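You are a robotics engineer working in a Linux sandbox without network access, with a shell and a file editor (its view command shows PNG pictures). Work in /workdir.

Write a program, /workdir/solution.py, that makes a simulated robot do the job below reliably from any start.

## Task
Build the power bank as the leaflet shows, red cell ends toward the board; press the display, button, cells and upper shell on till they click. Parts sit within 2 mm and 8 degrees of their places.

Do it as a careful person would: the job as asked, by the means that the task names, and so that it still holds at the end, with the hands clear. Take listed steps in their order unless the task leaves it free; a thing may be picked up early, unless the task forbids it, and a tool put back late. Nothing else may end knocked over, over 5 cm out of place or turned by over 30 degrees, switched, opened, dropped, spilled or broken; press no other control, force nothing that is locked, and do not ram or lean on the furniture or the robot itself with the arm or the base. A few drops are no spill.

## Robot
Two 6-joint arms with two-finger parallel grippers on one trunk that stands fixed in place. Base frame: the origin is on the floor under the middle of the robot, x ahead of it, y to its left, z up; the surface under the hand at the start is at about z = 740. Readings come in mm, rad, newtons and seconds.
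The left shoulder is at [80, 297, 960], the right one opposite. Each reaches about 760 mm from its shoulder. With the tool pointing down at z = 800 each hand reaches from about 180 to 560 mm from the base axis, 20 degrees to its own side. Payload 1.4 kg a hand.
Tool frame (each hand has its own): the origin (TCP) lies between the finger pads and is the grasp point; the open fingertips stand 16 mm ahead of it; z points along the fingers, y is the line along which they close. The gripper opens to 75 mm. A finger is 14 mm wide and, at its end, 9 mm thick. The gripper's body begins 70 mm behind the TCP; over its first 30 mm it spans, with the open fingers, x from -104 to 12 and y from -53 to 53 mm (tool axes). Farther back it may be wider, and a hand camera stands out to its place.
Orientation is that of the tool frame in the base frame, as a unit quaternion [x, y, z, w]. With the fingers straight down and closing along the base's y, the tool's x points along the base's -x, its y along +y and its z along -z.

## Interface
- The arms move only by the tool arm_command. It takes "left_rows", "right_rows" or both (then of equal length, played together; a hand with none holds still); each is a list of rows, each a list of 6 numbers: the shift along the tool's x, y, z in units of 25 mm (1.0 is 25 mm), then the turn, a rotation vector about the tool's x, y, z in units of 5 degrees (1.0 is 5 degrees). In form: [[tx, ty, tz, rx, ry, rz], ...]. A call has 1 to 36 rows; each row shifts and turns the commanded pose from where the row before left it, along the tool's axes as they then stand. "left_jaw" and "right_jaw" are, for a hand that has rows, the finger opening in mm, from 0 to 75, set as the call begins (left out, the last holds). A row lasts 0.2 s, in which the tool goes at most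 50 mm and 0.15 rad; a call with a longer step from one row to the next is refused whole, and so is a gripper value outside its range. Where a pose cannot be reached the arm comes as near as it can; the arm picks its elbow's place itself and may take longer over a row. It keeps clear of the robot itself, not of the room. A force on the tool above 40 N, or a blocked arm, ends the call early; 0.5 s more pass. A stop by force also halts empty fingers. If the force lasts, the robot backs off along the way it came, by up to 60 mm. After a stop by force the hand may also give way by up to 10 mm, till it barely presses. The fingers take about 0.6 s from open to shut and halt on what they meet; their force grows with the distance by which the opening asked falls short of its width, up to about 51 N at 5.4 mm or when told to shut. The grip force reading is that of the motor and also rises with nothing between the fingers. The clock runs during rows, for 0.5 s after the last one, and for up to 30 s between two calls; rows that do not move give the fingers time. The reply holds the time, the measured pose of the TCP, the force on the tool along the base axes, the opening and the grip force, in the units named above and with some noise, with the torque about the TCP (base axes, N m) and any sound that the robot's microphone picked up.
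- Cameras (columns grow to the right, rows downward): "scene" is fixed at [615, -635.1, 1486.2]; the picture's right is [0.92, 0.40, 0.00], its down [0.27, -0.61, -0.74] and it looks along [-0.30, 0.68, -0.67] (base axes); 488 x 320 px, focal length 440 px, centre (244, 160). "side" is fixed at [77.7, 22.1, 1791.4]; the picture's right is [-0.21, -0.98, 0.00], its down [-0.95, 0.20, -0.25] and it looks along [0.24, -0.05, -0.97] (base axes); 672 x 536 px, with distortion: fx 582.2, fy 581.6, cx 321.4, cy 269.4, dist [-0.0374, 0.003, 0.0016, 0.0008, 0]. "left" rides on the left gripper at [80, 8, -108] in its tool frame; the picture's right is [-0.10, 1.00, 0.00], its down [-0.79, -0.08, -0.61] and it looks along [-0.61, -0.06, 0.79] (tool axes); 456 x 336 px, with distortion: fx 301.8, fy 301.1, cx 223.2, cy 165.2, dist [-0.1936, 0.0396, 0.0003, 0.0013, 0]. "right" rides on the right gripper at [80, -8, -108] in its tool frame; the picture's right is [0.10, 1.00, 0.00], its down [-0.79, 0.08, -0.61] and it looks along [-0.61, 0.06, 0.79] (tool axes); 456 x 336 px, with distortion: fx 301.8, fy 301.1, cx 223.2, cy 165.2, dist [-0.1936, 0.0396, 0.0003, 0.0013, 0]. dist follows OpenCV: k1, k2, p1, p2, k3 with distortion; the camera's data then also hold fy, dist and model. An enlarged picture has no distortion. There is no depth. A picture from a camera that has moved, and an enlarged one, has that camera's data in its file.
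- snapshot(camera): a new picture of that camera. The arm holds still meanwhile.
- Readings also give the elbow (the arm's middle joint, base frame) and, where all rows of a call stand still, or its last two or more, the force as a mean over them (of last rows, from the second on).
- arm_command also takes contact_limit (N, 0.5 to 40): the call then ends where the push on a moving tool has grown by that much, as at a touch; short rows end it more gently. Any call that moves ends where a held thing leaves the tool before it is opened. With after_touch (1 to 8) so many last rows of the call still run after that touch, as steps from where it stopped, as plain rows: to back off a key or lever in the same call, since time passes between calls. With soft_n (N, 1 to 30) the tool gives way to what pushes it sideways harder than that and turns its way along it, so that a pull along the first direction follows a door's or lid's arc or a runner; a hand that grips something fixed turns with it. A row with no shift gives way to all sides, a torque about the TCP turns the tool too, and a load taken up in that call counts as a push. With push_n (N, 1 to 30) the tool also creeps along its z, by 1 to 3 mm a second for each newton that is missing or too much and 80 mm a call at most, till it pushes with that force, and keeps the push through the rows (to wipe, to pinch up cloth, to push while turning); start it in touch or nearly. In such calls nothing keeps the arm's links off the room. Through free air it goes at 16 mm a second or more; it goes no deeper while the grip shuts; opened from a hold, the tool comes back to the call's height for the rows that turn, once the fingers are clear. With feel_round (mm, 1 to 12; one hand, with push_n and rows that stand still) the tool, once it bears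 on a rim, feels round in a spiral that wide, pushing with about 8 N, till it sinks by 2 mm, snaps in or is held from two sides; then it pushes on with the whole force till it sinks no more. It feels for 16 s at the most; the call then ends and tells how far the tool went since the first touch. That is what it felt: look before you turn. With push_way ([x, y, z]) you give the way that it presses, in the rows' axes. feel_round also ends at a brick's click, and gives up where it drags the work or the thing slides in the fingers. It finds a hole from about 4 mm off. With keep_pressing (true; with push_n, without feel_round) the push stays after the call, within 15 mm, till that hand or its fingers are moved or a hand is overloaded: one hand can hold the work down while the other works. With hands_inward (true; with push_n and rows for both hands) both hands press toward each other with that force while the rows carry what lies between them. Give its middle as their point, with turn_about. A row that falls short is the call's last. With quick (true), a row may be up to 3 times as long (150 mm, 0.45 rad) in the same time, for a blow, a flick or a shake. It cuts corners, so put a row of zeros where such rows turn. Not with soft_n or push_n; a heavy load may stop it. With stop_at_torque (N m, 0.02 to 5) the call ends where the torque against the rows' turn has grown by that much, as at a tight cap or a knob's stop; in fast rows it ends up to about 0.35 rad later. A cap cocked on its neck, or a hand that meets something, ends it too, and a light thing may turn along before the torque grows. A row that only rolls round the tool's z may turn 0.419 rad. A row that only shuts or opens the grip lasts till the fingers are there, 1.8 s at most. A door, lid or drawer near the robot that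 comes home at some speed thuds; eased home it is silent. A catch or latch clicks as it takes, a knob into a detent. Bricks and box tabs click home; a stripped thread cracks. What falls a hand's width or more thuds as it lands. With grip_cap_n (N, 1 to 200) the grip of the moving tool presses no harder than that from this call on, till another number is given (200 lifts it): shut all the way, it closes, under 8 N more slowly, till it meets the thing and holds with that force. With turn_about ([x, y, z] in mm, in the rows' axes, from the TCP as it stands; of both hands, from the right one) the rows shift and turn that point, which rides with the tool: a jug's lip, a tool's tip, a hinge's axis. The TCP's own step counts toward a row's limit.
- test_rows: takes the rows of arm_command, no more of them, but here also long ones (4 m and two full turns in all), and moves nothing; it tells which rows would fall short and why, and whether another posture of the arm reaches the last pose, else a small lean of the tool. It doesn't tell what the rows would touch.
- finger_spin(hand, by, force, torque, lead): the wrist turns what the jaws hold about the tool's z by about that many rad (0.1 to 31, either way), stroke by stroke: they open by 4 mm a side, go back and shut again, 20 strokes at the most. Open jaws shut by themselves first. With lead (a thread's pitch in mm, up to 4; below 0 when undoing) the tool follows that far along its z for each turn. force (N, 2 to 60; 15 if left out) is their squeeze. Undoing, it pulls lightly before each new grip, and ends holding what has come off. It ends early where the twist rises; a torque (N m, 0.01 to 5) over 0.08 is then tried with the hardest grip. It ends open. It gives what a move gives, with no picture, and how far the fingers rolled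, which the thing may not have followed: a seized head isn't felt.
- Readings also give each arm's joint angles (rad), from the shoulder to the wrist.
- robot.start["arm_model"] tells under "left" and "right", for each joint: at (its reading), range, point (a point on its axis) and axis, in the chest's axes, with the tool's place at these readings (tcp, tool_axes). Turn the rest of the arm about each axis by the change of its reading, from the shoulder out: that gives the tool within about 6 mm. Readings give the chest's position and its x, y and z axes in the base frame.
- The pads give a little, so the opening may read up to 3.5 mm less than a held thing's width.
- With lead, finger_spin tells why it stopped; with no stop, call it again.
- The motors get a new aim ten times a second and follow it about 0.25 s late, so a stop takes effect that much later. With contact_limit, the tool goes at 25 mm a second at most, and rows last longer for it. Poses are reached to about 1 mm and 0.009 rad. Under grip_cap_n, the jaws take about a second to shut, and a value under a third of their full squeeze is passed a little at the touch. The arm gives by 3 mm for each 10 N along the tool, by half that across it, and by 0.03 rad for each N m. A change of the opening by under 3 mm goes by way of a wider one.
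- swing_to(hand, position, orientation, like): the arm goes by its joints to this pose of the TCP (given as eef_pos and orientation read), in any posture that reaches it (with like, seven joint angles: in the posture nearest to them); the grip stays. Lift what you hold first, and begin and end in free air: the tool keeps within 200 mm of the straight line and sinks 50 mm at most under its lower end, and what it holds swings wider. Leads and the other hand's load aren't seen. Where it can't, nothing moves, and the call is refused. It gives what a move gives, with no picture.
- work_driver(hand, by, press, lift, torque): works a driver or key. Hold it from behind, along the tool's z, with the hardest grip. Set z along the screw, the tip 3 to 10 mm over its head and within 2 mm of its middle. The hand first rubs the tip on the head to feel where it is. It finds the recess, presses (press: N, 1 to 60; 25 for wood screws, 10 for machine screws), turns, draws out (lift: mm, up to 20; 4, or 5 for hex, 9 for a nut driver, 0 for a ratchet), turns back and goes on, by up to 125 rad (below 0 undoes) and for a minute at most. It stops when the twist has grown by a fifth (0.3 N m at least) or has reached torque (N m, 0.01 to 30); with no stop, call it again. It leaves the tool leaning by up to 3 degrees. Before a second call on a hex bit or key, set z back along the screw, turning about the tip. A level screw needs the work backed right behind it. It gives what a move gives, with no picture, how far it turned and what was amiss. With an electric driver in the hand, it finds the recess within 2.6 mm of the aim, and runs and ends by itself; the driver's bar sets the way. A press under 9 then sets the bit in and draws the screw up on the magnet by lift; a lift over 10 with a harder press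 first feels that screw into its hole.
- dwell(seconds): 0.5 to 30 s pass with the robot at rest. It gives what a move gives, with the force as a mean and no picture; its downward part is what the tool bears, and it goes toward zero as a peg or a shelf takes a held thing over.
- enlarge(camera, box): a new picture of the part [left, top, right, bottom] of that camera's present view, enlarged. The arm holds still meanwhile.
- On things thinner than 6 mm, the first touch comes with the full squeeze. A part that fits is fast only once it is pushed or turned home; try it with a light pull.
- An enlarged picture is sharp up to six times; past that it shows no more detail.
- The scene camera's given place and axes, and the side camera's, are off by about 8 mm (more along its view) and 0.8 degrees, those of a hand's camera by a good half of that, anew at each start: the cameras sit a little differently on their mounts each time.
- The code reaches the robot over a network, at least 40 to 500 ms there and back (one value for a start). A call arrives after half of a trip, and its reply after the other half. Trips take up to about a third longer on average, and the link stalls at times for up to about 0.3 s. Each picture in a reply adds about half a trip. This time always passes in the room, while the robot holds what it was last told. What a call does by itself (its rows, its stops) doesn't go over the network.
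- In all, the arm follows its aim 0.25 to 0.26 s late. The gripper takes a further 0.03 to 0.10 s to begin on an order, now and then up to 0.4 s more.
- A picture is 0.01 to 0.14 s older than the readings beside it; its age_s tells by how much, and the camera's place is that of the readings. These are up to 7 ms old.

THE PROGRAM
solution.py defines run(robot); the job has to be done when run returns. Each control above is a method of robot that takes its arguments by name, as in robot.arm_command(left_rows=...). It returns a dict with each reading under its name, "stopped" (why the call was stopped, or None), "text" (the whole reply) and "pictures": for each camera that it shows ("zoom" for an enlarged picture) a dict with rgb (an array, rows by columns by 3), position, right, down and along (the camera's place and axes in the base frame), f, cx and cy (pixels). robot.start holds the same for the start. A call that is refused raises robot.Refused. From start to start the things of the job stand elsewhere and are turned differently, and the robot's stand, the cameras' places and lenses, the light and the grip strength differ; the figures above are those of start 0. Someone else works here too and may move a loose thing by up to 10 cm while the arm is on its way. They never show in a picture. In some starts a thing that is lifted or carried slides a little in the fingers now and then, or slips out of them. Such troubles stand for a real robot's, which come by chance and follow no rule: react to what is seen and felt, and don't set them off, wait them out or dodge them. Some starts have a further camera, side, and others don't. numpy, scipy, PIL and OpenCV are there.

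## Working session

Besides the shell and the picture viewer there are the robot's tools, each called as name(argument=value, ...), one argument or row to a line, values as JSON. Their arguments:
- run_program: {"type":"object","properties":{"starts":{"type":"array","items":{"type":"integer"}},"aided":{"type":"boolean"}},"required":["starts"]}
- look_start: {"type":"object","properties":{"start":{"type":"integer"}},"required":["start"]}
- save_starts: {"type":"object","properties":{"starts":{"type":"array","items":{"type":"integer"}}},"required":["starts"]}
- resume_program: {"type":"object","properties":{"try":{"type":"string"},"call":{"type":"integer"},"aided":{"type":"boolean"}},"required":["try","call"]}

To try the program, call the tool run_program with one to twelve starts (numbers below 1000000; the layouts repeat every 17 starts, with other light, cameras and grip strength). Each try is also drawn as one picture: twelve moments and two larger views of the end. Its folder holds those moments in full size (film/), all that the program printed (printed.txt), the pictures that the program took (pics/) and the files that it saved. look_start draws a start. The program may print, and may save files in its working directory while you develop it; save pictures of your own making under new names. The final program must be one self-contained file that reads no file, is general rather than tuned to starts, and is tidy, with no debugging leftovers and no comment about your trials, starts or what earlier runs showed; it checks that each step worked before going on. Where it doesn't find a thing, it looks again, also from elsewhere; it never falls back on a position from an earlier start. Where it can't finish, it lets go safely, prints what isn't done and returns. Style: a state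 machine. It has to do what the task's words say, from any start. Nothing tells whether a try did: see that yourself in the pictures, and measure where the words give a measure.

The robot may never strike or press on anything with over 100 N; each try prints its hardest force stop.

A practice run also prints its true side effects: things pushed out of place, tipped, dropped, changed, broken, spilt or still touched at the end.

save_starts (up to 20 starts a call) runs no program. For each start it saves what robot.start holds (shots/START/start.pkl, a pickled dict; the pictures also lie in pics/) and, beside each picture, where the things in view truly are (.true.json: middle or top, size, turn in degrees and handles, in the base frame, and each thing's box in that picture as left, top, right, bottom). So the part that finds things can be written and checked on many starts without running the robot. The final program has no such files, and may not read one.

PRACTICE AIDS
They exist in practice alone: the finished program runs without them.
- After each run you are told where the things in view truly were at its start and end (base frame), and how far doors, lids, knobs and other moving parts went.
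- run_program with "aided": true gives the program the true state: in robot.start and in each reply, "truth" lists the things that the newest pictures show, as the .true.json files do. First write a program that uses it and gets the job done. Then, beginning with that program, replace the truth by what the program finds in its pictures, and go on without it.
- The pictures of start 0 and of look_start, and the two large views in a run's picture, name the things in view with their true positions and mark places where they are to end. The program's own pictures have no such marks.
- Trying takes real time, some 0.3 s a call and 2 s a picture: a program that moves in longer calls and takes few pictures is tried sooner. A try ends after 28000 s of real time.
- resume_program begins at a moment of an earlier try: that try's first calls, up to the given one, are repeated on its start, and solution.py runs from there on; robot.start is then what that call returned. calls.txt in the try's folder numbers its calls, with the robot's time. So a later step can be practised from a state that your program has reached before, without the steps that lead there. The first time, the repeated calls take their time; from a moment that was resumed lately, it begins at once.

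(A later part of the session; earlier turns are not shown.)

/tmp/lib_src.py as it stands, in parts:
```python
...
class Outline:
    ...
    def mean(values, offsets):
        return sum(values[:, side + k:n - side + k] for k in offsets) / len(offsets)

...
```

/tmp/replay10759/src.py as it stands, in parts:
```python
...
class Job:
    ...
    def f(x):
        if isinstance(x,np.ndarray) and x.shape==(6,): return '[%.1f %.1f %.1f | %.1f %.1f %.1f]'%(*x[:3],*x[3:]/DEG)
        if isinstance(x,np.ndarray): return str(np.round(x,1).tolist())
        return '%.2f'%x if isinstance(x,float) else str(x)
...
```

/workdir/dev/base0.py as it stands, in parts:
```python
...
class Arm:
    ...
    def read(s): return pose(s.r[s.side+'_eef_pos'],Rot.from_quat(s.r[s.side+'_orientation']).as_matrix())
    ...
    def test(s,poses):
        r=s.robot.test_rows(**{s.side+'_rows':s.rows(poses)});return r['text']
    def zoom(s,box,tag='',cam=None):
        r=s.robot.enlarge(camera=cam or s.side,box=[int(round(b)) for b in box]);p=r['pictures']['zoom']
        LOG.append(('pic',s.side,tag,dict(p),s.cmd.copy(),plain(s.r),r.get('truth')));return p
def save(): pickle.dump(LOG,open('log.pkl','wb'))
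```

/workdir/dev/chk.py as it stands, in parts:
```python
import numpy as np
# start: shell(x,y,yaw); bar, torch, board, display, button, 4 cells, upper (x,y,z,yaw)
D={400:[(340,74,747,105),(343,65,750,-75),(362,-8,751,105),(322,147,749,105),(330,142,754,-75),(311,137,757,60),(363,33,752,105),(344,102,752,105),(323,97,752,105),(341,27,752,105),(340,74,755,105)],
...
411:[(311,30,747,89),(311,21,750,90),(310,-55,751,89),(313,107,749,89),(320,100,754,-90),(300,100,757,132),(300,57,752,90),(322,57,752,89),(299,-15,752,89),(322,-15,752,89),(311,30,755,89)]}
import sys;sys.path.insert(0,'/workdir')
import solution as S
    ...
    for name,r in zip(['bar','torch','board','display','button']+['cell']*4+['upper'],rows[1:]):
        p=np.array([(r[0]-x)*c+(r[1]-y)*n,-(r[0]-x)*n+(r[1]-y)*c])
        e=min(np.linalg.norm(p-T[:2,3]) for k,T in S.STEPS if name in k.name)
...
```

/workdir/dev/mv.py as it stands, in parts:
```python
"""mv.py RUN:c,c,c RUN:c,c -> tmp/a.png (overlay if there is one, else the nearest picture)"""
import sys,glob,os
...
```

run_program(
  starts=[700,701,702,703,704,705,706,707,708,709,710,711],
)

```text
start 700: the program ran to its end; ended at 1255 s after 612 calls; force stops 0; side effects: none; picture: runs/054_start700/film.png
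truly, at the start (base frame, mm): white lower shell middle [306.0, 31.0, 747.0], turned 90.0 degrees; black contact bar middle [277.0, -243.0, 748.0], turned -81.0 degrees; yellow torch module middle [456.0, -238.0, 748.0], turned -101.0 degrees; green charger board middle [243.0, 76.0, 744.0], turned -87.0 degrees; blue charge display middle [273.0, -109.0, 747.0], turned -74.0 degrees; red button cap middle [391.0, -38.0, 751.0], turned -22.0 degrees; purple cell middle [247.0, 182.0, 749.0], turned 37.0 degrees; purple cell middle [447.0, 66.0, 752.0], turned -70.0 degrees; purple cell middle [465.0, -42.0, 752.0], turned 19.0 degrees; purple cell middle [536.0, 234.0, 752.0], turned 93.0 degrees; grey upper shell middle [331.0, 304.0, 748.0], turned 93.0 degrees; red banana plug middle [429.0, -378.0, 745.0], turned -90.0 degrees; red test lead middle [320.0, -410.0, 743.0]; leaflet middle [706.0, 80.0, 873.0], turned -86.0 degrees; red banana plug middle [429.0, -442.0, 745.0], turned -90.0 degrees
truly, at the end (base frame, mm): white lower shell middle [309.0, 31.0, 747.0], turned 91.0 degrees; black contact bar middle [310.0, 22.0, 750.0], turned -89.0 degrees; green charger board middle [309.0, 107.0, 749.0], turned 91.0 degrees; blue charge display middle [316.0, 100.0, 754.0], turned -89.0 degrees; red button cap middle [296.0, 100.0, 757.0], turned -70.0 degrees; purple cell middle [298.0, 57.0, 752.0], turned 91.0 degrees; purple cell middle [320.0, 58.0, 752.0], turned 91.0 degrees; purple cell middle [299.0, -15.0, 752.0], turned 91.0 degrees; purple cell middle [321.0, -14.0, 752.0], turned 91.0 degrees; grey upper shell middle [309.0, 31.0, 755.0], turned 91.0 degrees; red test lead middle [320.0, -410.0, 743.0]; red banana plug middle [429.0, -378.0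, 745.0], turned -90.0 degrees
The power bank is built.

start 701: the program ran to its end; ended at 1787 s after 756 calls; force stops 0; side effects: none; picture: runs/054_start701/film.png
truly, at the start (base frame, mm): white lower shell middle [429.0, 41.0, 747.0], turned -131.0 degrees; black contact bar middle [477.0, -11.0, 751.0], turned 106.0 degrees; yellow torch module middle [300.0, -179.0, 748.0], turned 48.0 degrees; green charger board middle [458.0, -85.0, 747.0], turned -76.0 degrees; blue charge display middle [649.0, -68.0, 747.0], turned 169.0 degrees; red button cap middle [360.0, -63.0, 748.0], turned 35.0 degrees; purple cell middle [503.0, 203.0, 749.0], turned 100.0 degrees; purple cell middle [700.0, 50.0, 752.0], turned 51.0 degrees; purple cell middle [588.0, -96.0, 752.0], turned -108.0 degrees; purple cell middle [273.0, -24.0, 749.0], turned 87.0 degrees; grey upper shell middle [657.0, 209.0, 748.0], turned 147.0 degrees; red banana plug middle [213.0, -324.0, 745.0], turned -135.0 degrees; red test lead middle [113.0, -269.0, 743.0]; red banana plug middle [168.0, -369.0, 745.0], turned -135.0 degrees; leaflet middle [721.0, -208.0, 873.0], turned -129.0 degrees
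truly, at the end (base frame, mm): white lower shell middle [431.0, 43.0, 747.0], turned -132.0 degrees; black contact bar middle [437.0, 51.0, 750.0], turned 48.0 degrees; yellow torch module middle [487.0, 108.0, 751.0], turned -132.0 degrees; green charger board middle [380.0, -13.0, 749.0], turned -131.0 degrees; blue charge display middle [379.0, -3.0, 754.0], turned -131.0 degrees; red button cap middle [394.0, -16.0, 757.0], turned -89.0 degrees; purple cell middle [469.0, 70.0, 752.0], turned -132.0 degrees; purple cell middle [421.0, 16.0, 752.0], turned -132.0 degrees; purple cell middle [405.0, 31.0, 752.0], turned -132.0 degrees; purple cell middle [452.0, 85.0, 752.0], turned -132.0 degrees; grey upper shell middle [431.0, 43.0, 755.0], turned -132.0 degrees; red banana plug middle [213.0, -324.0, 745.0], turned -135.0 degrees; red banana plug middle [168.0, -369.0, 745.0], turned -135.0 degrees
The power bank is built.

start 702: the program ran to its end; ended at 2067 s after 945 calls; force stops 0; side effects: none; picture: runs/054_start702/film.png
truly, at the start (base frame, mm): white lower shell middle [339.0, 1.0, 747.0], turned 75.0 degrees; black contact bar middle [260.0, -150.0, 748.0], turned -30.0 degrees; yellow torch module middle [539.0, -29.0, 751.0], turned -134.0 degrees; green charger board middle [388.0, -184.0, 751.0], turned -36.0 degrees; blue charge display middle [650.0, 51.0, 750.0], turned 99.0 degrees; red button cap middle [280.0, -266.0, 748.0], turned -46.0 degrees; purple cell middle [478.0, -177.0, 752.0], turned -71.0 degrees; purple cell middle [412.0, 132.0, 749.0], turned 76.0 degrees; purple cell middle [492.0, -110.0, 752.0], turned -47.0 degrees; purple cell middle [491.0, -306.0, 749.0], turned 137.0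 degrees; grey upper shell middle [565.0, 208.0, 748.0], turned 45.0 degrees; red banana plug middle [213.0, -324.0, 745.0], turned -135.0 degrees; red test lead middle [113.0, -269.0, 743.0]; red banana plug middle [168.0, -369.0, 745.0], turned -135.0 degrees
truly, at the end (base frame, mm): white lower shell middle [350.0, -5.0, 747.0], turned 76.0 degrees; black contact bar middle [348.0, -14.0, 750.0], turned -104.0 degrees; yellow torch module middle [328.0, -87.0, 751.0], turned 76.0 degrees; green charger board middle [369.0, 69.0, 749.0], turned 76.0 degrees; blue charge display middle [374.0, 61.0, 754.0], turned -104.0 degrees; red button cap middle [355.0, 65.0, 757.0], turned 61.0 degrees; purple cell middle [328.0, -46.0, 752.0], turned 76.0 degrees; purple cell middle [349.0, -51.0, 752.0], turned 76.0 degrees; purple cell middle [367.0, 18.0, 752.0], turned 75.0 degrees; purple cell middle [346.0, 24.0, 752.0], turned 76.0 degrees; grey upper shell middle [350.0, -5.0, 755.0], turned 75.0 degrees; red banana plug middle [213.0, -324.0, 745.0], turned -135.0 degrees; red banana plug middle [168.0, -369.0, 745.0], turned -135.0 degrees
Interrupted: the left arm was stopped: stopped in row 31 (left hand): the held thing left the tool; the commanded pose is now the measured one
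The power bank is built.

start 703: the program ran to its end; ended at 1827 s after 834 calls; force stops 0; side effects: none; picture: runs/054_start703/film.png
truly, at the start (base frame, mm): white lower shell middle [436.0, 66.0, 747.0], turned 90.0 degrees; black contact bar middle [701.0, 23.0, 750.0], turned -71.0 degrees; yellow torch module middle [704.0, 142.0, 748.0], turned -48.0 degrees; green charger board middle [524.0, -189.0, 744.0], turned 149.0 degrees; blue charge display middle [498.0, -99.0, 747.0], turned 129.0 degrees; red button cap middle [604.0, 209.0, 751.0], turned 13.0 degrees; purple cell middle [478.0, 252.0, 749.0], turned -17.0 degrees; purple cell middle [638.0, -42.0, 752.0], turned -57.0 degrees; purple cell middle [670.0, 230.0, 752.0], turned -51.0 degrees; purple cell middle [522.0, 68.0, 751.0], turned 47.0 degrees; grey upper shell middle [513.0, 384.0, 748.0], turned 34.0 degrees; red test lead middle [470.0, -360.0, 743.0]; red banana plug middle [579.0, -392.0, 745.0], turned -90.0 degrees; black banana plug middle [580.0, -458.0, 745.0], turned -90.0 degrees; red banana plug middle [579.0, -328.0, 745.0], turned -90.0 degrees
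truly, at the end (base frame, mm): white lower shell middle [444.0, 66.0, 747.0], turned 83.0 degrees; black contact bar middle [444.0, 57.0, 750.0], turned -97.0 degrees; yellow torch module middle [435.0, -18.0, 751.0], turned 83.0 degrees; green charger board middle [453.0, 142.0, 749.0], turned 83.0 degrees; blue charge display middle [459.0, 134.0, 754.0], turned 84.0 degrees; red button cap middle [439.0, 137.0, 757.0], turned 95.0 degrees; purple cell middle [450.0, 20.0, 752.0], turned 83.0 degrees; purple cell middle [458.0, 91.0, 752.0], turned 83.0 degrees; purple cell middle [436.0, 94.0, 752.0], turned 83.0 degrees; purple cell middle [428.0, 23.0, 752.0], turned 83.0 degrees; grey upper shell middle [444.0, 66.0, 755.0], turned 83.0 degrees
The power bank is built.

start 704: the program ran to its end; ended at 2110 s after 869 calls; force stops 0; side effects: none; picture: runs/054_start704/film.png
truly, at the start (base frame, mm): white lower shell middle [465.0, 50.0, 747.0], turned 136.0 degrees; black contact bar middle [347.0, -94.0, 748.0], turned -102.0 degrees; yellow torch module middle [321.0, -12.0, 748.0], turned 81.0 degrees; green charger board middle [383.0, 15.0, 744.0], turned -40.0 degrees; blue charge display middle [383.0, -263.0, 750.0], turned 126.0 degrees; red button cap middle [349.0, -393.0, 748.0], turned -60.0 degrees; purple cell middle [566.0, 40.0, 751.0], turned 119.0 degrees; purple cell middle [285.0, -176.0, 749.0], turned -12.0 degrees; purple cell middle [500.0, -141.0, 752.0], turned -65.0 degrees; purple cell middle [698.0, 142.0, 749.0], turned -49.0 degrees; grey upper shell middle [555.0, 165.0, 748.0], turned 43.0 degrees; red banana plug middle [213.0, -394.0, 745.0], turned -135.0 degrees; red test lead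 middle [113.0, -340.0, 743.0]; red banana plug middle [168.0, -440.0, 745.0], turned -135.0 degrees
truly, at the end (base frame, mm): white lower shell middle [478.0, 63.0, 747.0], turned 136.0 degrees; black contact bar middle [485.0, 57.0, 750.0], turned -45.0 degrees; yellow torch module middle [540.0, 4.0, 751.0], turned 136.0 degrees; green charger board middle [425.0, 117.0, 749.0], turned 136.0 degrees; blue charge display middle [435.0, 117.0, 754.0], turned 136.0 degrees; red button cap middle [421.0, 103.0, 757.0], turned 57.0 degrees; purple cell middle [518.0, 40.0, 752.0], turned 136.0 degrees; purple cell middle [467.0, 90.0, 752.0], turned 136.0 degrees; purple cell middle [503.0, 24.0, 752.0], turned 136.0 degrees; purple cell middle [452.0, 74.0, 752.0], turned 136.0 degrees; grey upper shell middle [478.0, 63.0, 755.0], turned 136.0 degrees; red banana plug middle [213.0, -394.0, 745.0], turned -135.0 degrees
The power bank is built.

start 705: the program ran to its end; ended at 2172 s after 943 calls; force stops 0; side effects: none; picture: runs/054_start705/film.png
truly, at the start (base frame, mm): white lower shell middle [281.0, 8.0, 747.0], turned 138.0 degrees; black contact bar middle [430.0, 59.0, 751.0], turned -163.0 degrees; yellow torch module middle [487.0, 1.0, 751.0], turned -129.0 degrees; green charger board middle [275.0, -132.0, 744.0], turned 92.0 degrees; blue charge display middle [549.0, -37.0, 749.0], turned 136.0 degrees; red button cap middle [548.0, 22.0, 744.0], turned 92.0 degrees; purple cell middle [328.0, 174.0, 749.0], turned 116.0 degrees; purple cell middle [224.0, 181.0, 749.0], turned 68.0 degrees; purple cell middle [528.0, 177.0, 752.0], turned 120.0 degrees; purple cell middle [457.0, 354.0, 749.0],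 turned 80.0 degrees; grey upper shell middle [322.0, 347.0, 748.0], turned 146.0 degrees; red banana plug middle [429.0, -378.0, 745.0], turned -90.0 degrees; red test lead middle [320.0, -410.0, 743.0]; leaflet middle [710.0, 65.0, 873.0], turned -96.0 degrees; red banana plug middle [429.0, -442.0, 745.0], turned -90.0 degrees
truly, at the end (base frame, mm): white lower shell middle [368.0, -270.0, 747.0], turned -151.0 degrees; black contact bar middle [376.0, -265.0, 750.0], turned 30.0 degrees; yellow torch module middle [442.0, -229.0, 751.0], turned -151.0 degrees; green charger board middle [301.0, -308.0, 749.0], turned -151.0 degrees; blue charge display middle [304.0, -298.0, 754.0], turned 29.0 degrees; red button cap middle [314.0, -316.0, 757.0], turned -135.0 degrees; purple cell middle [402.0, -238.0, 752.0], turned -150.0 degrees; purple cell middle [350.0, -293.0, 752.0], turned -151.0 degrees; purple cell middle [339.0, -273.0, 752.0], turned -151.0 degrees; purple cell middle [413.0, -257.0, 752.0], turned -150.0 degrees; grey upper shell middle [368.0, -270.0, 755.0], turned -151.0 degrees; red test lead middle [320.0, -410.0, 743.0]; red banana plug middle [429.0, -378.0, 745.0], turned -90.0 degrees
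The power bank is built.

start 706: the program ran to its end; ended at 1624 s after 803 calls; force stops 0; side effects: none; picture: runs/054_start706/film.png
truly, at the start (base frame, mm): white lower shell middle [300.0, 45.0, 747.0], turned 121.0 degrees; black contact bar middle [503.0, -287.0, 748.0], turned -159.0 degrees; yellow torch module middle [498.0, 103.0, 751.0], turned -91.0 degrees; green charger board middle [446.0, -47.0, 747.0], turned -14.0 degrees; blue charge display middle [511.0, 207.0, 750.0], turned -73.0 degrees; red button cap middle [425.0, -312.0, 748.0], turned -39.0 degrees; purple cell middle [449.0, -118.0, 752.0], turned 21.0 degrees; purple cell middle [483.0, 49.0, 752.0], turned 68.0 degrees; purple cell middle [239.0, 251.0, 749.0], turned -140.0 degrees; purple cell middle [472.0, 144.0, 752.0], turned 32.0 degrees; grey upper shell middle [337.0, 312.0, 748.0], turned -89.0 degrees; red test lead middle [320.0, -410.0, 743.0]; red banana plug middle [430.0, -378.0, 745.0], turned -90.0 degrees; red banana plug middle [430.0, -442.0, 745.0], turned -90.0 degrees; black banana plug middle [430.0, -508.0, 745.0], turned -90.0 degrees
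truly, at the end (base frame, mm): white lower shell middle [343.0, 74.0, 747.0], turned 105.0 degrees; black contact bar middle [346.0, 65.0, 750.0], turned -75.0 degrees; yellow torch module middle [365.0, -9.0, 751.0], turned 105.0 degrees; green charger board middle [324.0, 148.0, 749.0], turned 105.0 degrees; blue charge display middle [333.0, 143.0, 754.0], turned -75.0 degrees; red button cap middle [313.0, 138.0, 757.0], turned 64.0 degrees; purple cell middle [365.0, 33.0, 752.0], turned 105.0 degrees; purple cell middle [347.0, 103.0, 752.0], turned 105.0 degrees; purple cell middle [325.0, 97.0, 752.0], turned 105.0 degrees; purple cell middle [344.0, 28.0, 752.0], turned 105.0 degrees; grey upper shell middle [343.0, 74.0, 755.0], turned 105.0 degrees; red test lead middle [320.0, -410.0, 743.0]; red banana plug middle [430.0, -378.0, 745.0], turned -90.0 degrees
The power bank is built.

start 707: the program ran to its end; ended at 1219 s after 507 calls; force stops 0; side effects: none; picture: runs/054_start707/film.png
truly, at the start (base frame, mm): white lower shell middle [339.0, -6.0, 747.0], turned -1.0 degrees; black contact bar middle [548.0, 92.0, 751.0], turned -178.0 degrees; yellow torch module middle [405.0, 158.0, 748.0], turned -10.0 degrees; green charger board middle [322.0, 67.0, 744.0], turned 76.0 degrees; blue charge display middle [349.0, -78.0, 747.0], turned -58.0 degrees; red button cap middle [513.0, 39.0, 751.0], turned -163.0 degrees; purple cell middle [290.0, 291.0, 749.0], turned -73.0 degrees; purple cell middle [463.0, 313.0, 749.0], turned -28.0 degrees; purple cell middle [333.0, 171.0, 749.0], turned -75.0 degrees; purple cell middle [447.0, -182.0, 752.0], turned -6.0 degrees; grey upper shell middle [353.0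, 340.0, 748.0], turned 88.0 degrees
truly, at the end (base frame, mm): white lower shell middle [340.0, -16.0, 747.0], turned 0.0 degrees; black contact bar middle [331.0, -16.0, 750.0], turned -1.0 degrees; yellow torch module middle [254.0, -16.0, 751.0], turned 0.0 degrees; green charger board middle [417.0, -17.0, 749.0], turned 0.0 degrees; blue charge display middle [409.0, -24.0, 754.0], turned 0.0 degrees; red button cap middle [409.0, -4.0, 757.0], turned 137.0 degrees; purple cell middle [295.0, -5.0, 752.0], turned 0.0 degrees; purple cell middle [367.0, -27.0, 752.0], turned 0.0 degrees; purple cell middle [295.0, -27.0, 752.0], turned 0.0 degrees; purple cell middle [367.0, -5.0, 752.0], turned 0.0 degrees; grey upper shell middle [340.0, -16.0, 755.0], turned 0.0 degrees; red test lead middle [370.0, -410.0, 743.0]
The power bank is built.

start 708: the program ran to its end; ended at 1779 s after 799 calls; force stops 0; side effects: none; picture: runs/054_start708/film.png
truly, at the start (base frame, mm): white lower shell middle [434.0, 11.0, 747.0], turned -134.0 degrees; black contact bar middle [678.0, -113.0, 748.0], turned -10.0 degrees; yellow torch module middle [323.0, -88.0, 748.0], turned 55.0 degrees; green charger board middle [553.0, -222.0, 746.0], turned 104.0 degrees; blue charge display middle [478.0, -77.0, 750.0], turned -40.0 degrees; red button cap middle [598.0, -81.0, 751.0], turned 119.0 degrees; purple cell middle [615.0, -146.0, 752.0], turned -145.0 degrees; purple cell middle [385.0, -291.0, 752.0], turned -174.0 degrees; purple cell middle [556.0, 125.0, 749.0], turned -134.0 degrees; purple cell middle [465.0, -207.0, 752.0], turned 53.0 degrees; grey upper shell middle [508.0, 187.0, 748.0], turned -133.0 degrees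; red banana plug middle [213.0, -394.0, 745.0], turned -135.0 degrees; red banana plug middle [168.0, -440.0, 745.0], turned -135.0 degrees; wiring chart middle [292.0, -802.0, 873.0], turned -135.0 degrees; red test lead middle [113.0, -340.0, 743.0]
truly, at the end (base frame, mm): white lower shell middle [433.0, 23.0, 747.0], turned -137.0 degrees; black contact bar middle [439.0, 29.0, 750.0], turned -137.0 degrees; yellow torch module middle [495.0, 81.0, 751.0], turned -137.0 degrees; green charger board middle [376.0, -29.0, 749.0], turned -137.0 degrees; blue charge display middle [376.0, -19.0, 754.0], turned -138.0 degrees; red button cap middle [390.0, -34.0, 757.0], turned 144.0 degrees; purple cell middle [405.0, 13.0, 752.0], turned -137.0 degrees; purple cell middle [458.0, 61.0, 752.0], turned -137.0 degrees; purple cell middle [421.0, -4.0, 752.0], turned -137.0 degrees; purple cell middle [473.0, 45.0, 752.0], turned -137.0 degrees; grey upper shell middle [433.0, 23.0, 755.0], turned -137.0 degrees; red banana plug middle [213.0, -394.0, 745.0], turned -135.0 degrees
Interrupted: the right arm was stopped: stopped in row 6 (right hand): the held thing left the tool; the commanded pose is now the measured one
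The power bank is built.

start 709: the program ran to its end; ended at 1528 s after 764 calls; force stops 0; side effects: none; picture: runs/054_start709/film.png
truly, at the start (base frame, mm): white lower shell middle [295.0, -72.0, 747.0], turned -94.0 degrees; black contact bar middle [446.0, 87.0, 748.0], turned 125.0 degrees; yellow torch module middle [493.0, 111.0, 748.0], turned 20.0 degrees; green charger board middle [317.0, -237.0, 744.0], turned -103.0 degrees; blue charge display middle [394.0, -321.0, 747.0], turned -167.0 degrees; red button cap middle [593.0, 26.0, 751.0], turned 90.0 degrees; purple cell middle [499.0, -112.0, 752.0], turned 122.0 degrees; purple cell middle [600.0, -72.0, 752.0], turned -11.0 degrees; purple cell middle [492.0, 211.0, 749.0], turned 13.0 degrees; purple cell middle [565.0, -147.0, 749.0], turned 49.0 degrees; grey upper shell middle [614.0, 190.0, 748.0], turned -143.0 degrees; red banana plug middle [213.0, -324.0, 745.0], turned -135.0 degrees; red test lead middle [113.0, -269.0, 743.0]; red banana plug middle [168.0, -369.0, 745.0], turned -135.0 degrees
truly, at the end (base frame, mm): white lower shell middle [293.0, -65.0, 747.0], turned -96.0 degrees; black contact bar middle [294.0, -55.0, 750.0], turned 84.0 degrees; yellow torch module middle [302.0, 20.0, 751.0], turned -96.0 degrees; blue charge display middle [280.0, -134.0, 754.0], turned -96.0 degrees; red button cap middle [299.0, -136.0, 757.0], turned 15.0 degrees; purple cell middle [308.0, -21.0, 752.0], turned -96.0 degrees; purple cell middle [279.0, -90.0, 752.0], turned -96.0 degrees; purple cell middle [286.0, -19.0, 752.0], turned -96.0 degrees; purple cell middle [301.0, -93.0, 752.0], turned -95.0 degrees; grey upper shell middle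 [293.0, -65.0, 755.0], turned -96.0 degrees; red banana plug middle [213.0, -324.0, 745.0], turned -135.0 degrees; red banana plug middle [168.0, -369.0, 745.0], turned -135.0 degrees
The power bank is built.

start 710: the program ran to its end; ended at 1817 s after 807 calls; force stops 0; side effects: none; picture: runs/054_start710/film.png
truly, at the start (base frame, mm): white lower shell middle [328.0, -134.0, 747.0], turned -136.0 degrees; black contact bar middle [263.0, -94.0, 748.0], turned 160.0 degrees; yellow torch module middle [478.0, -199.0, 751.0], turned 49.0 degrees; green charger board middle [225.0, -345.0, 744.0], turned -104.0 degrees; blue charge display middle [450.0, -160.0, 750.0], turned -73.0 degrees; red button cap middle [589.0, -104.0, 751.0], turned 24.0 degrees; purple cell middle [508.0, -27.0, 751.0], turned 172.0 degrees; purple cell middle [202.0, -213.0, 749.0], turned -127.0 degrees; purple cell middle [383.0, 34.0, 749.0], turned 139.0 degrees; purple cell middle [288.0, -220.0, 749.0], turned 44.0 degrees; grey upper shell middle [581.0, 121.0, 748.0], turned 14.0 degrees; leaflet middle [593.0, -398.0, 873.0], turned -150.0 degrees
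truly, at the end (base frame, mm): white lower shell middle [320.0, -113.0, 747.0], turned -166.0 degrees; black contact bar middle [330.0, -111.0, 750.0], turned -166.0 degrees; yellow torch module middle [403.0, -93.0, 751.0], turned -166.0 degrees; green charger board middle [247.0, -131.0, 749.0], turned -166.0 degrees; blue charge display middle [252.0, -123.0, 754.0], turned -166.0 degrees; red button cap middle [257.0, -142.0, 757.0], turned -3.0 degrees; purple cell middle [367.0, -114.0, 752.0], turned -166.0 degrees; purple cell middle [297.0, -130.0, 752.0], turned -166.0 degrees; purple cell middle [362.0, -92.0, 752.0], turned -166.0 degrees; purple cell middle [292.0, -109.0, 752.0], turned -166.0 degrees; grey upper shell middle [320.0, -113.0, 755.0], turned -166.0 degrees
Interrupted: the right arm was stopped: out of reach
Interrupted: the right arm was stopped: out of reach
Interrupted: the right arm was stopped: out of reach
Interrupted: the right arm finds no way
The power bank is built.

start 711: the program ran to its end; ended at 1259 s after 546 calls; force stops 0; side effects: none; picture: runs/054_start711/film.png
truly, at the start (base frame, mm): white lower shell middle [277.0, 0.0, 747.0], turned -75.0 degrees; black contact bar middle [464.0, -266.0, 748.0], turned 173.0 degrees; yellow torch module middle [327.0, -134.0, 748.0], turned -68.0 degrees; green charger board middle [457.0, -31.0, 747.0], turned -139.0 degrees; blue charge display middle [324.0, -251.0, 747.0], turned 149.0 degrees; red button cap middle [470.0, 275.0, 748.0], turned -52.0 degrees; purple cell middle [511.0, 177.0, 752.0], turned 91.0 degrees; purple cell middle [462.0, -115.0, 752.0], turned 168.0 degrees; purple cell middle [535.0, 235.0, 752.0],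 turned -2.0 degrees; purple cell middle [414.0, 327.0, 749.0], turned 106.0 degrees; grey upper shell middle [306.0, 238.0, 748.0], turned 67.0 degrees; red banana plug middle [429.0, -378.0, 745.0], turned -90.0 degrees; red test lead middle [320.0, -410.0, 743.0]; leaflet middle [691.0, 32.0, 873.0], turned -90.0 degrees
truly, at the end (base frame, mm): white lower shell middle [272.0, -2.0, 747.0], turned -75.0 degrees; black contact bar middle [269.0, 7.0, 750.0], turned -75.0 degrees; yellow torch module middle [249.0, 80.0, 751.0], turned -75.0 degrees; green charger board middle [293.0, -75.0, 749.0], turned -75.0 degrees; blue charge display middle [284.0, -70.0, 754.0], turned -75.0 degrees; red button cap middle [303.0, -65.0, 757.0], turned -118.0 degrees; purple cell middle [249.0, 38.0, 752.0], turned -75.0 degrees; purple cell middle [271.0, 44.0, 752.0], turned -75.0 degrees; purple cell middle [290.0, -25.0, 752.0], turned -75.0 degrees; purple cell middle [269.0, -31.0, 752.0], turned -75.0 degrees; grey upper shell middle [272.0, -2.0, 755.0], turned -75.0 degrees; red test lead middle [320.0, -410.0, 743.0]; red banana plug middle [429.0, -378.0, 745.0], turned -90.0 degrees
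The power bank is built.
```

```bash
cd /workdir; rm -f tmp/*; python3 - <<'E'
s=open('dev/chk.py').read()
new='''D={700:[(309,31,747,91),(310,22,750,-89),None,(309,107,749,91),(316,100,754,-89),(296,100,757,0),(298,57,752,91),(320,58,752,91),(299,-15,752,91),(321,-14,752,91),(309,31,755,91)],
701:[(431,43,747,-132),(437,51,750,48),(487,108,751,-132),(380,-13,749,-131),(379,-3,754,-131),(394,-16,757,0),(469,70,752,-132),(421,16,752,-132),(405,31,752,-132),(452,85,752,-132),(431,43,755,-132)],
702:[(350,-5,747,76),(348,-14,750,-104),(328,-87,751,76),(369,69,749,76),(374,61,754,-104),(355,65,757,0),(328,-46,752,76),(349,-51,752,76),(367,18,752,75),(346,24,752,76),(350,-5,755,75)],
703:[(444,66,747,83),(444,57,750,-97),(435,-18,751,83),(453,142,749,83),(459,134,754,84),(439,137,757,0),(450,20,752,83),(458,91,752,83),(436,94,752,83),(428,23,752,83),(444,66,755,83)],
704:[(478,63,747,136),(485,57,750,-45),(540,4,751,136),(425,117,749,136),(435,117,754,136),(421,103,757,0),(518,40,752,136),(467,90,752,136),(503,24,752,136),(452,74,752,136),(478,63,755,136)],
705:[(368,-270,747,-151),(376,-265,750,30),(442,-229,751,-151),(301,-308,749,-151),(304,-298,754,29),(314,-316,757,0),(402,-238,752,-150),(350,-293,752,-151),(339,-273,752,-151),(413,-257,752,-150),(368,-270,755,-151)],
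706:[(343,74,747,105),(346,65,750,-75),(365,-9,751,105),(324,148,749,105),(333,143,754,-75),(313,138,757,0),(365,33,752,105),(347,103,752,105),(325,97,752,105),(344,28,752,105),(343,74,755,105)],
707:[(340,-16,747,0),(331,-16,750,-1),(254,-16,751,0),(417,-17,749,0),(409,-24,754,0),(409,-4,757,0),(295,-5,752,0),(367,-27,752,0),(295,-27,752,0),(367,-5,752,0),(340,-16,755,0)],
708:[(433,23,747,-137),(439,29,750,-137),(495,81,751,-137),(376,-29,749,-137),(376,-19,754,-138),(390,-34,757,0),(405,13,752,-137),(458,61,752,-137),(421,-4,752,-137),(473,45,752,-137),(433,23,755,-137)],
709:[(293,-65,747,-96),(294,-55,750,84),(302,20,751,-96),None,(280,-134,754,-96),(299,-136,757,0),(308,-21,752,-96),(279,-90,752,-96),(286,-19,752,-96),(301,-93,752,-95),(293,-65,755,-96)],
710:[(320,-113,747,-166),(330,-111,750,-166),(403,-93,751,-166),(247,-131,749,-166),(252,-123,754,-166),(257,-142,757,0),(367,-114,752,-166),(297,-130,752,-166),(362,-92,752,-166),(292,-109,752,-166),(320,-113,755,-166)],
711:[(272,-2,747,-75),(269,7,750,-75),(249,80,751,-75),(293,-75,749,-75),(284,-70,754,-75),(303,-65,757,0),(249,38,752,-75),(271,44,752,-75),(290,-25,752,-75),(269,-31,752,-75),(272,-2,755,-75)]}
'''
t=s[s.index('import sys'):].replace("        p=np.array","        if r is None: continue\n        p=np.array")
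exec('import numpy as np\n'+new+t)
import glob,json
from PIL import Image,ImageDraw
def count(f,test):
    a=np.asarray(Image.open(f).convert('RGB')).astype(int);return test(a[...,0],a[...,1],a[...,2]).sum()
W,H=304,224
sheet=Image.new('RGB',(W*4,H*4))
def put(i,f,s):
    im=Image.open(f).convert('RGB').resize((W,H));ImageDraw.Draw(im).text((3,3),str(s)+' '+f.split('/')[-1],fill='yellow');sheet.paste(im,(i%4*W,i//4*H))
P=lambda s:sorted(glob.glob(f'runs/054_start{s}/pics/*zoom.png'),key=lambda f:int(f.split('/')[-1].split('_')[0]))
for i,s in enumerate(range(700,712)): put(i,P(s)[-1],s)
y=[f for f in P(700) if count(f,lambda r,g,b:(r>150)&(g>110)&(b<70)&(g>0.7*r))>500 and count(f,lambda r,g,b:(b>g+35)&(r>g+5))>3000]
put(12,y[-1],700);put(13,y[-2],700)
y=[f for f in P(709) if count(f,lambda r,g,b:(g>r*1.5)&(g>b*1.2)&(g>40)&(g<130))>300 and count(f,lambda r,g,b:(b>g+35)&(r>g+5))>3000]
put(14,y[-1],709);put(15,y[-2],709)
sheet.save('tmp/a.png')
E
```

```text
700 worst mm 1.4 worst deg 0 board
701 worst mm 1.9 worst deg 1 torch
702 worst mm 1.6 worst deg 1 torch
703 worst mm 1.7 worst deg 1 torch
704 worst mm 2.2 worst deg 1 button
705 worst mm 1.1 worst deg 1 button
706 worst mm 1.1 worst deg 0 display
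707 worst mm 1.1 worst deg 1 board
708 worst mm 1.5 worst deg 1 display
709 worst mm 1.5 worst deg 1 display
710 worst mm 1.3 worst deg 0 board
711 worst mm 1.5 worst deg 0 boardTraceback (most recent call last):
  File "<stdin>", line 30, in <module>
IndexError: list index out of range
```

View /workdir/tmp/a.png

```text
The path /workdir/tmp/a.png does not exist. Please provide a valid path.
```

```bash
cd /workdir && python3 - <<'E'
import glob,numpy as np
from PIL import Image,ImageDraw
# 704: frame fitted to the four clicked cells and both shells instead of the rounded yaw
w=np.array([(518,40),(467,90),(503,24),(452,74),(478,63),(540,4)],float);m=np.array([(-45.1,-11.1),(26.5,-11.1),(-45.1,11.1),(26.5,11.1),(0,0),(-85.5,0)])
a,b=m-m.mean(0),w-w.mean(0);th=np.arctan2((a[:,0]*b[:,1]-a[:,1]*b[:,0]).sum(),(a*b).sum());R=np.array([[np.cos(th),-np.sin(th)],[np.sin(th),np.cos(th)]])
for n,p,s in (('board',(425,117),(76.5,0)),('display',(435,117),(69.3,-7.1)),('button',(421,103),(69.3,13))): print(n,np.degrees(th).round(2),np.linalg.norm((p-w.mean(0))@R+m.mean(0)-s).round(1))
def count(f,test):
    a=np.asarray(Image.open(f).convert('RGB')).astype(int);return test(a[...,0],a[...,1],a[...,2]).sum()
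W,H=304,224
sheet=Image.new('RGB',(W*4,H*4))
def put(i,f,s):
    im=Image.open(f).convert('RGB').resize((W,H));ImageDraw.Draw(im).text((3,3),str(s)+' '+f.split('/')[-1],fill='yellow');sheet.paste(im,(i%4*W,i//4*H))
P=lambda s:sorted(glob.glob(f'runs/054_start{s}/pics/*zoom.png'),key=lambda f:int(f.split('/')[-1].split('_')[0]))
for i,s in enumerate(range(700,712)): put(i,P(s)[-1],s)
purple=lambda r,g,b:(b>g+20)&(r>g+3)
y=[f for f in P(700)[-70:] if count(f,lambda r,g,b:(r>110)&(g>80)&(b<0.5*g)&(g>0.65*r))>150 and count(f,purple)>1500]
print(y[-4:]);put(12,y[-1],700);put(13,y[max(-3,-len(y))],700)
y=[f for f in P(709)[-70:] if count(f,purple)>9000]
print(y[-4:]);put(14,y[-1],709);put(15,y[max(-3,-len(y))],709)
sheet.save('tmp/a.png')
E
```

```text
board 135.92 1.7
display 135.92 1.6
button 135.92 1.7
['runs/054_start700/pics/447_zoom.png', 'runs/054_start700/pics/451_zoom.png', 'runs/054_start700/pics/460_zoom.png', 'runs/054_start700/pics/511_zoom.png']
['runs/054_start709/pics/729_zoom.png', 'runs/054_start709/pics/733_zoom.png', 'runs/054_start709/pics/745_zoom.png', 'runs/054_start709/pics/804_zoom.png']
```

View /workdir/tmp/a.png

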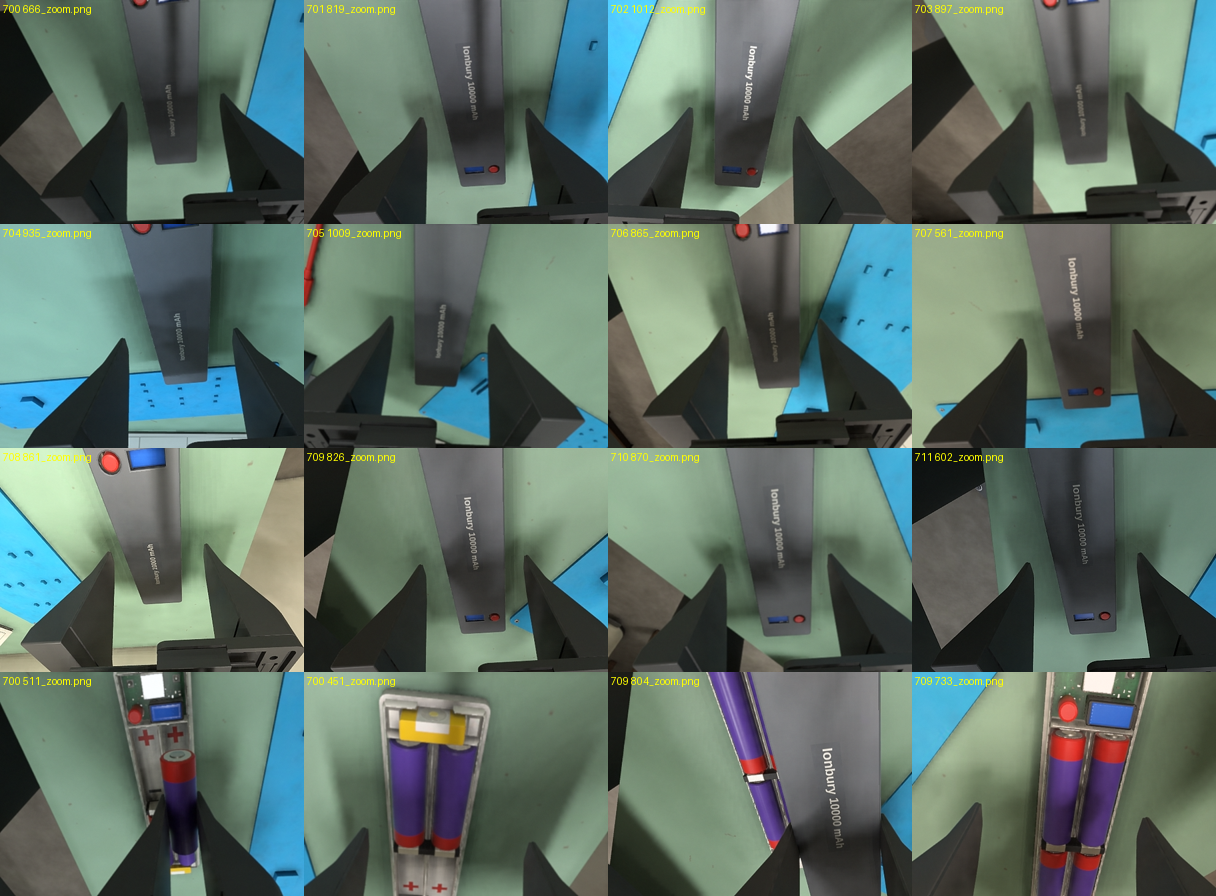

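```bash
cd /workdir; ls -la solution.py dev/final_b.py; cmp solution.py dev/final_b.py && echo same; wc -l solution.py; python3 -m py_compile solution.py && echo compiles; ls; ls dev | head -80
```

```text
-rw-r--r-- 1 agent agent 127402 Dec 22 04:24 dev/final_b.py
-rw-r--r-- 1 agent agent 127402 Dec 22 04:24 solution.py
same
2397 solution.py
compiles
__pycache__
dev
mont.py
pics
runs
shots
snaps
solution.py
src
start0
tmp
P.json
a3.pkl
a3.py
a4.pkl
a4.py
aided.py
b1.py
b2.py
b3.py
bars.py
base0.py
body.pkl
build.py
chk.py
cmds.py
data.py
e1.py
e2.py
e2_inplace.py
e3.py
e4.py
e5.py
e6.py
e7.py
e8.py
e_inplace.py
ed.py
f1.pkl
f1.py
far.py
final_a.py
final_b.py
flip.py
gather.py
hooks.py
k2.py
k3.py
kin.py
kinds_dev.py
lib.py
map.py
map2.py
mv.py
n.sh
near.py
onto.py
ov.py
p1.py
p2.py
p3.py
p4.py
p5.py
pal1.py
pal2.py
pal3.py
params.py
probe.py
recs.py
rect.py
replay.py
s.py
snap.py
solution_021.py
src036
src040
src043
src044
src047
src053
survey_only.py
t1.py
t10.py
t11.py
t12.py
t13.py
t14.py
t15.py
t16.py
t17.py
t18.py
```

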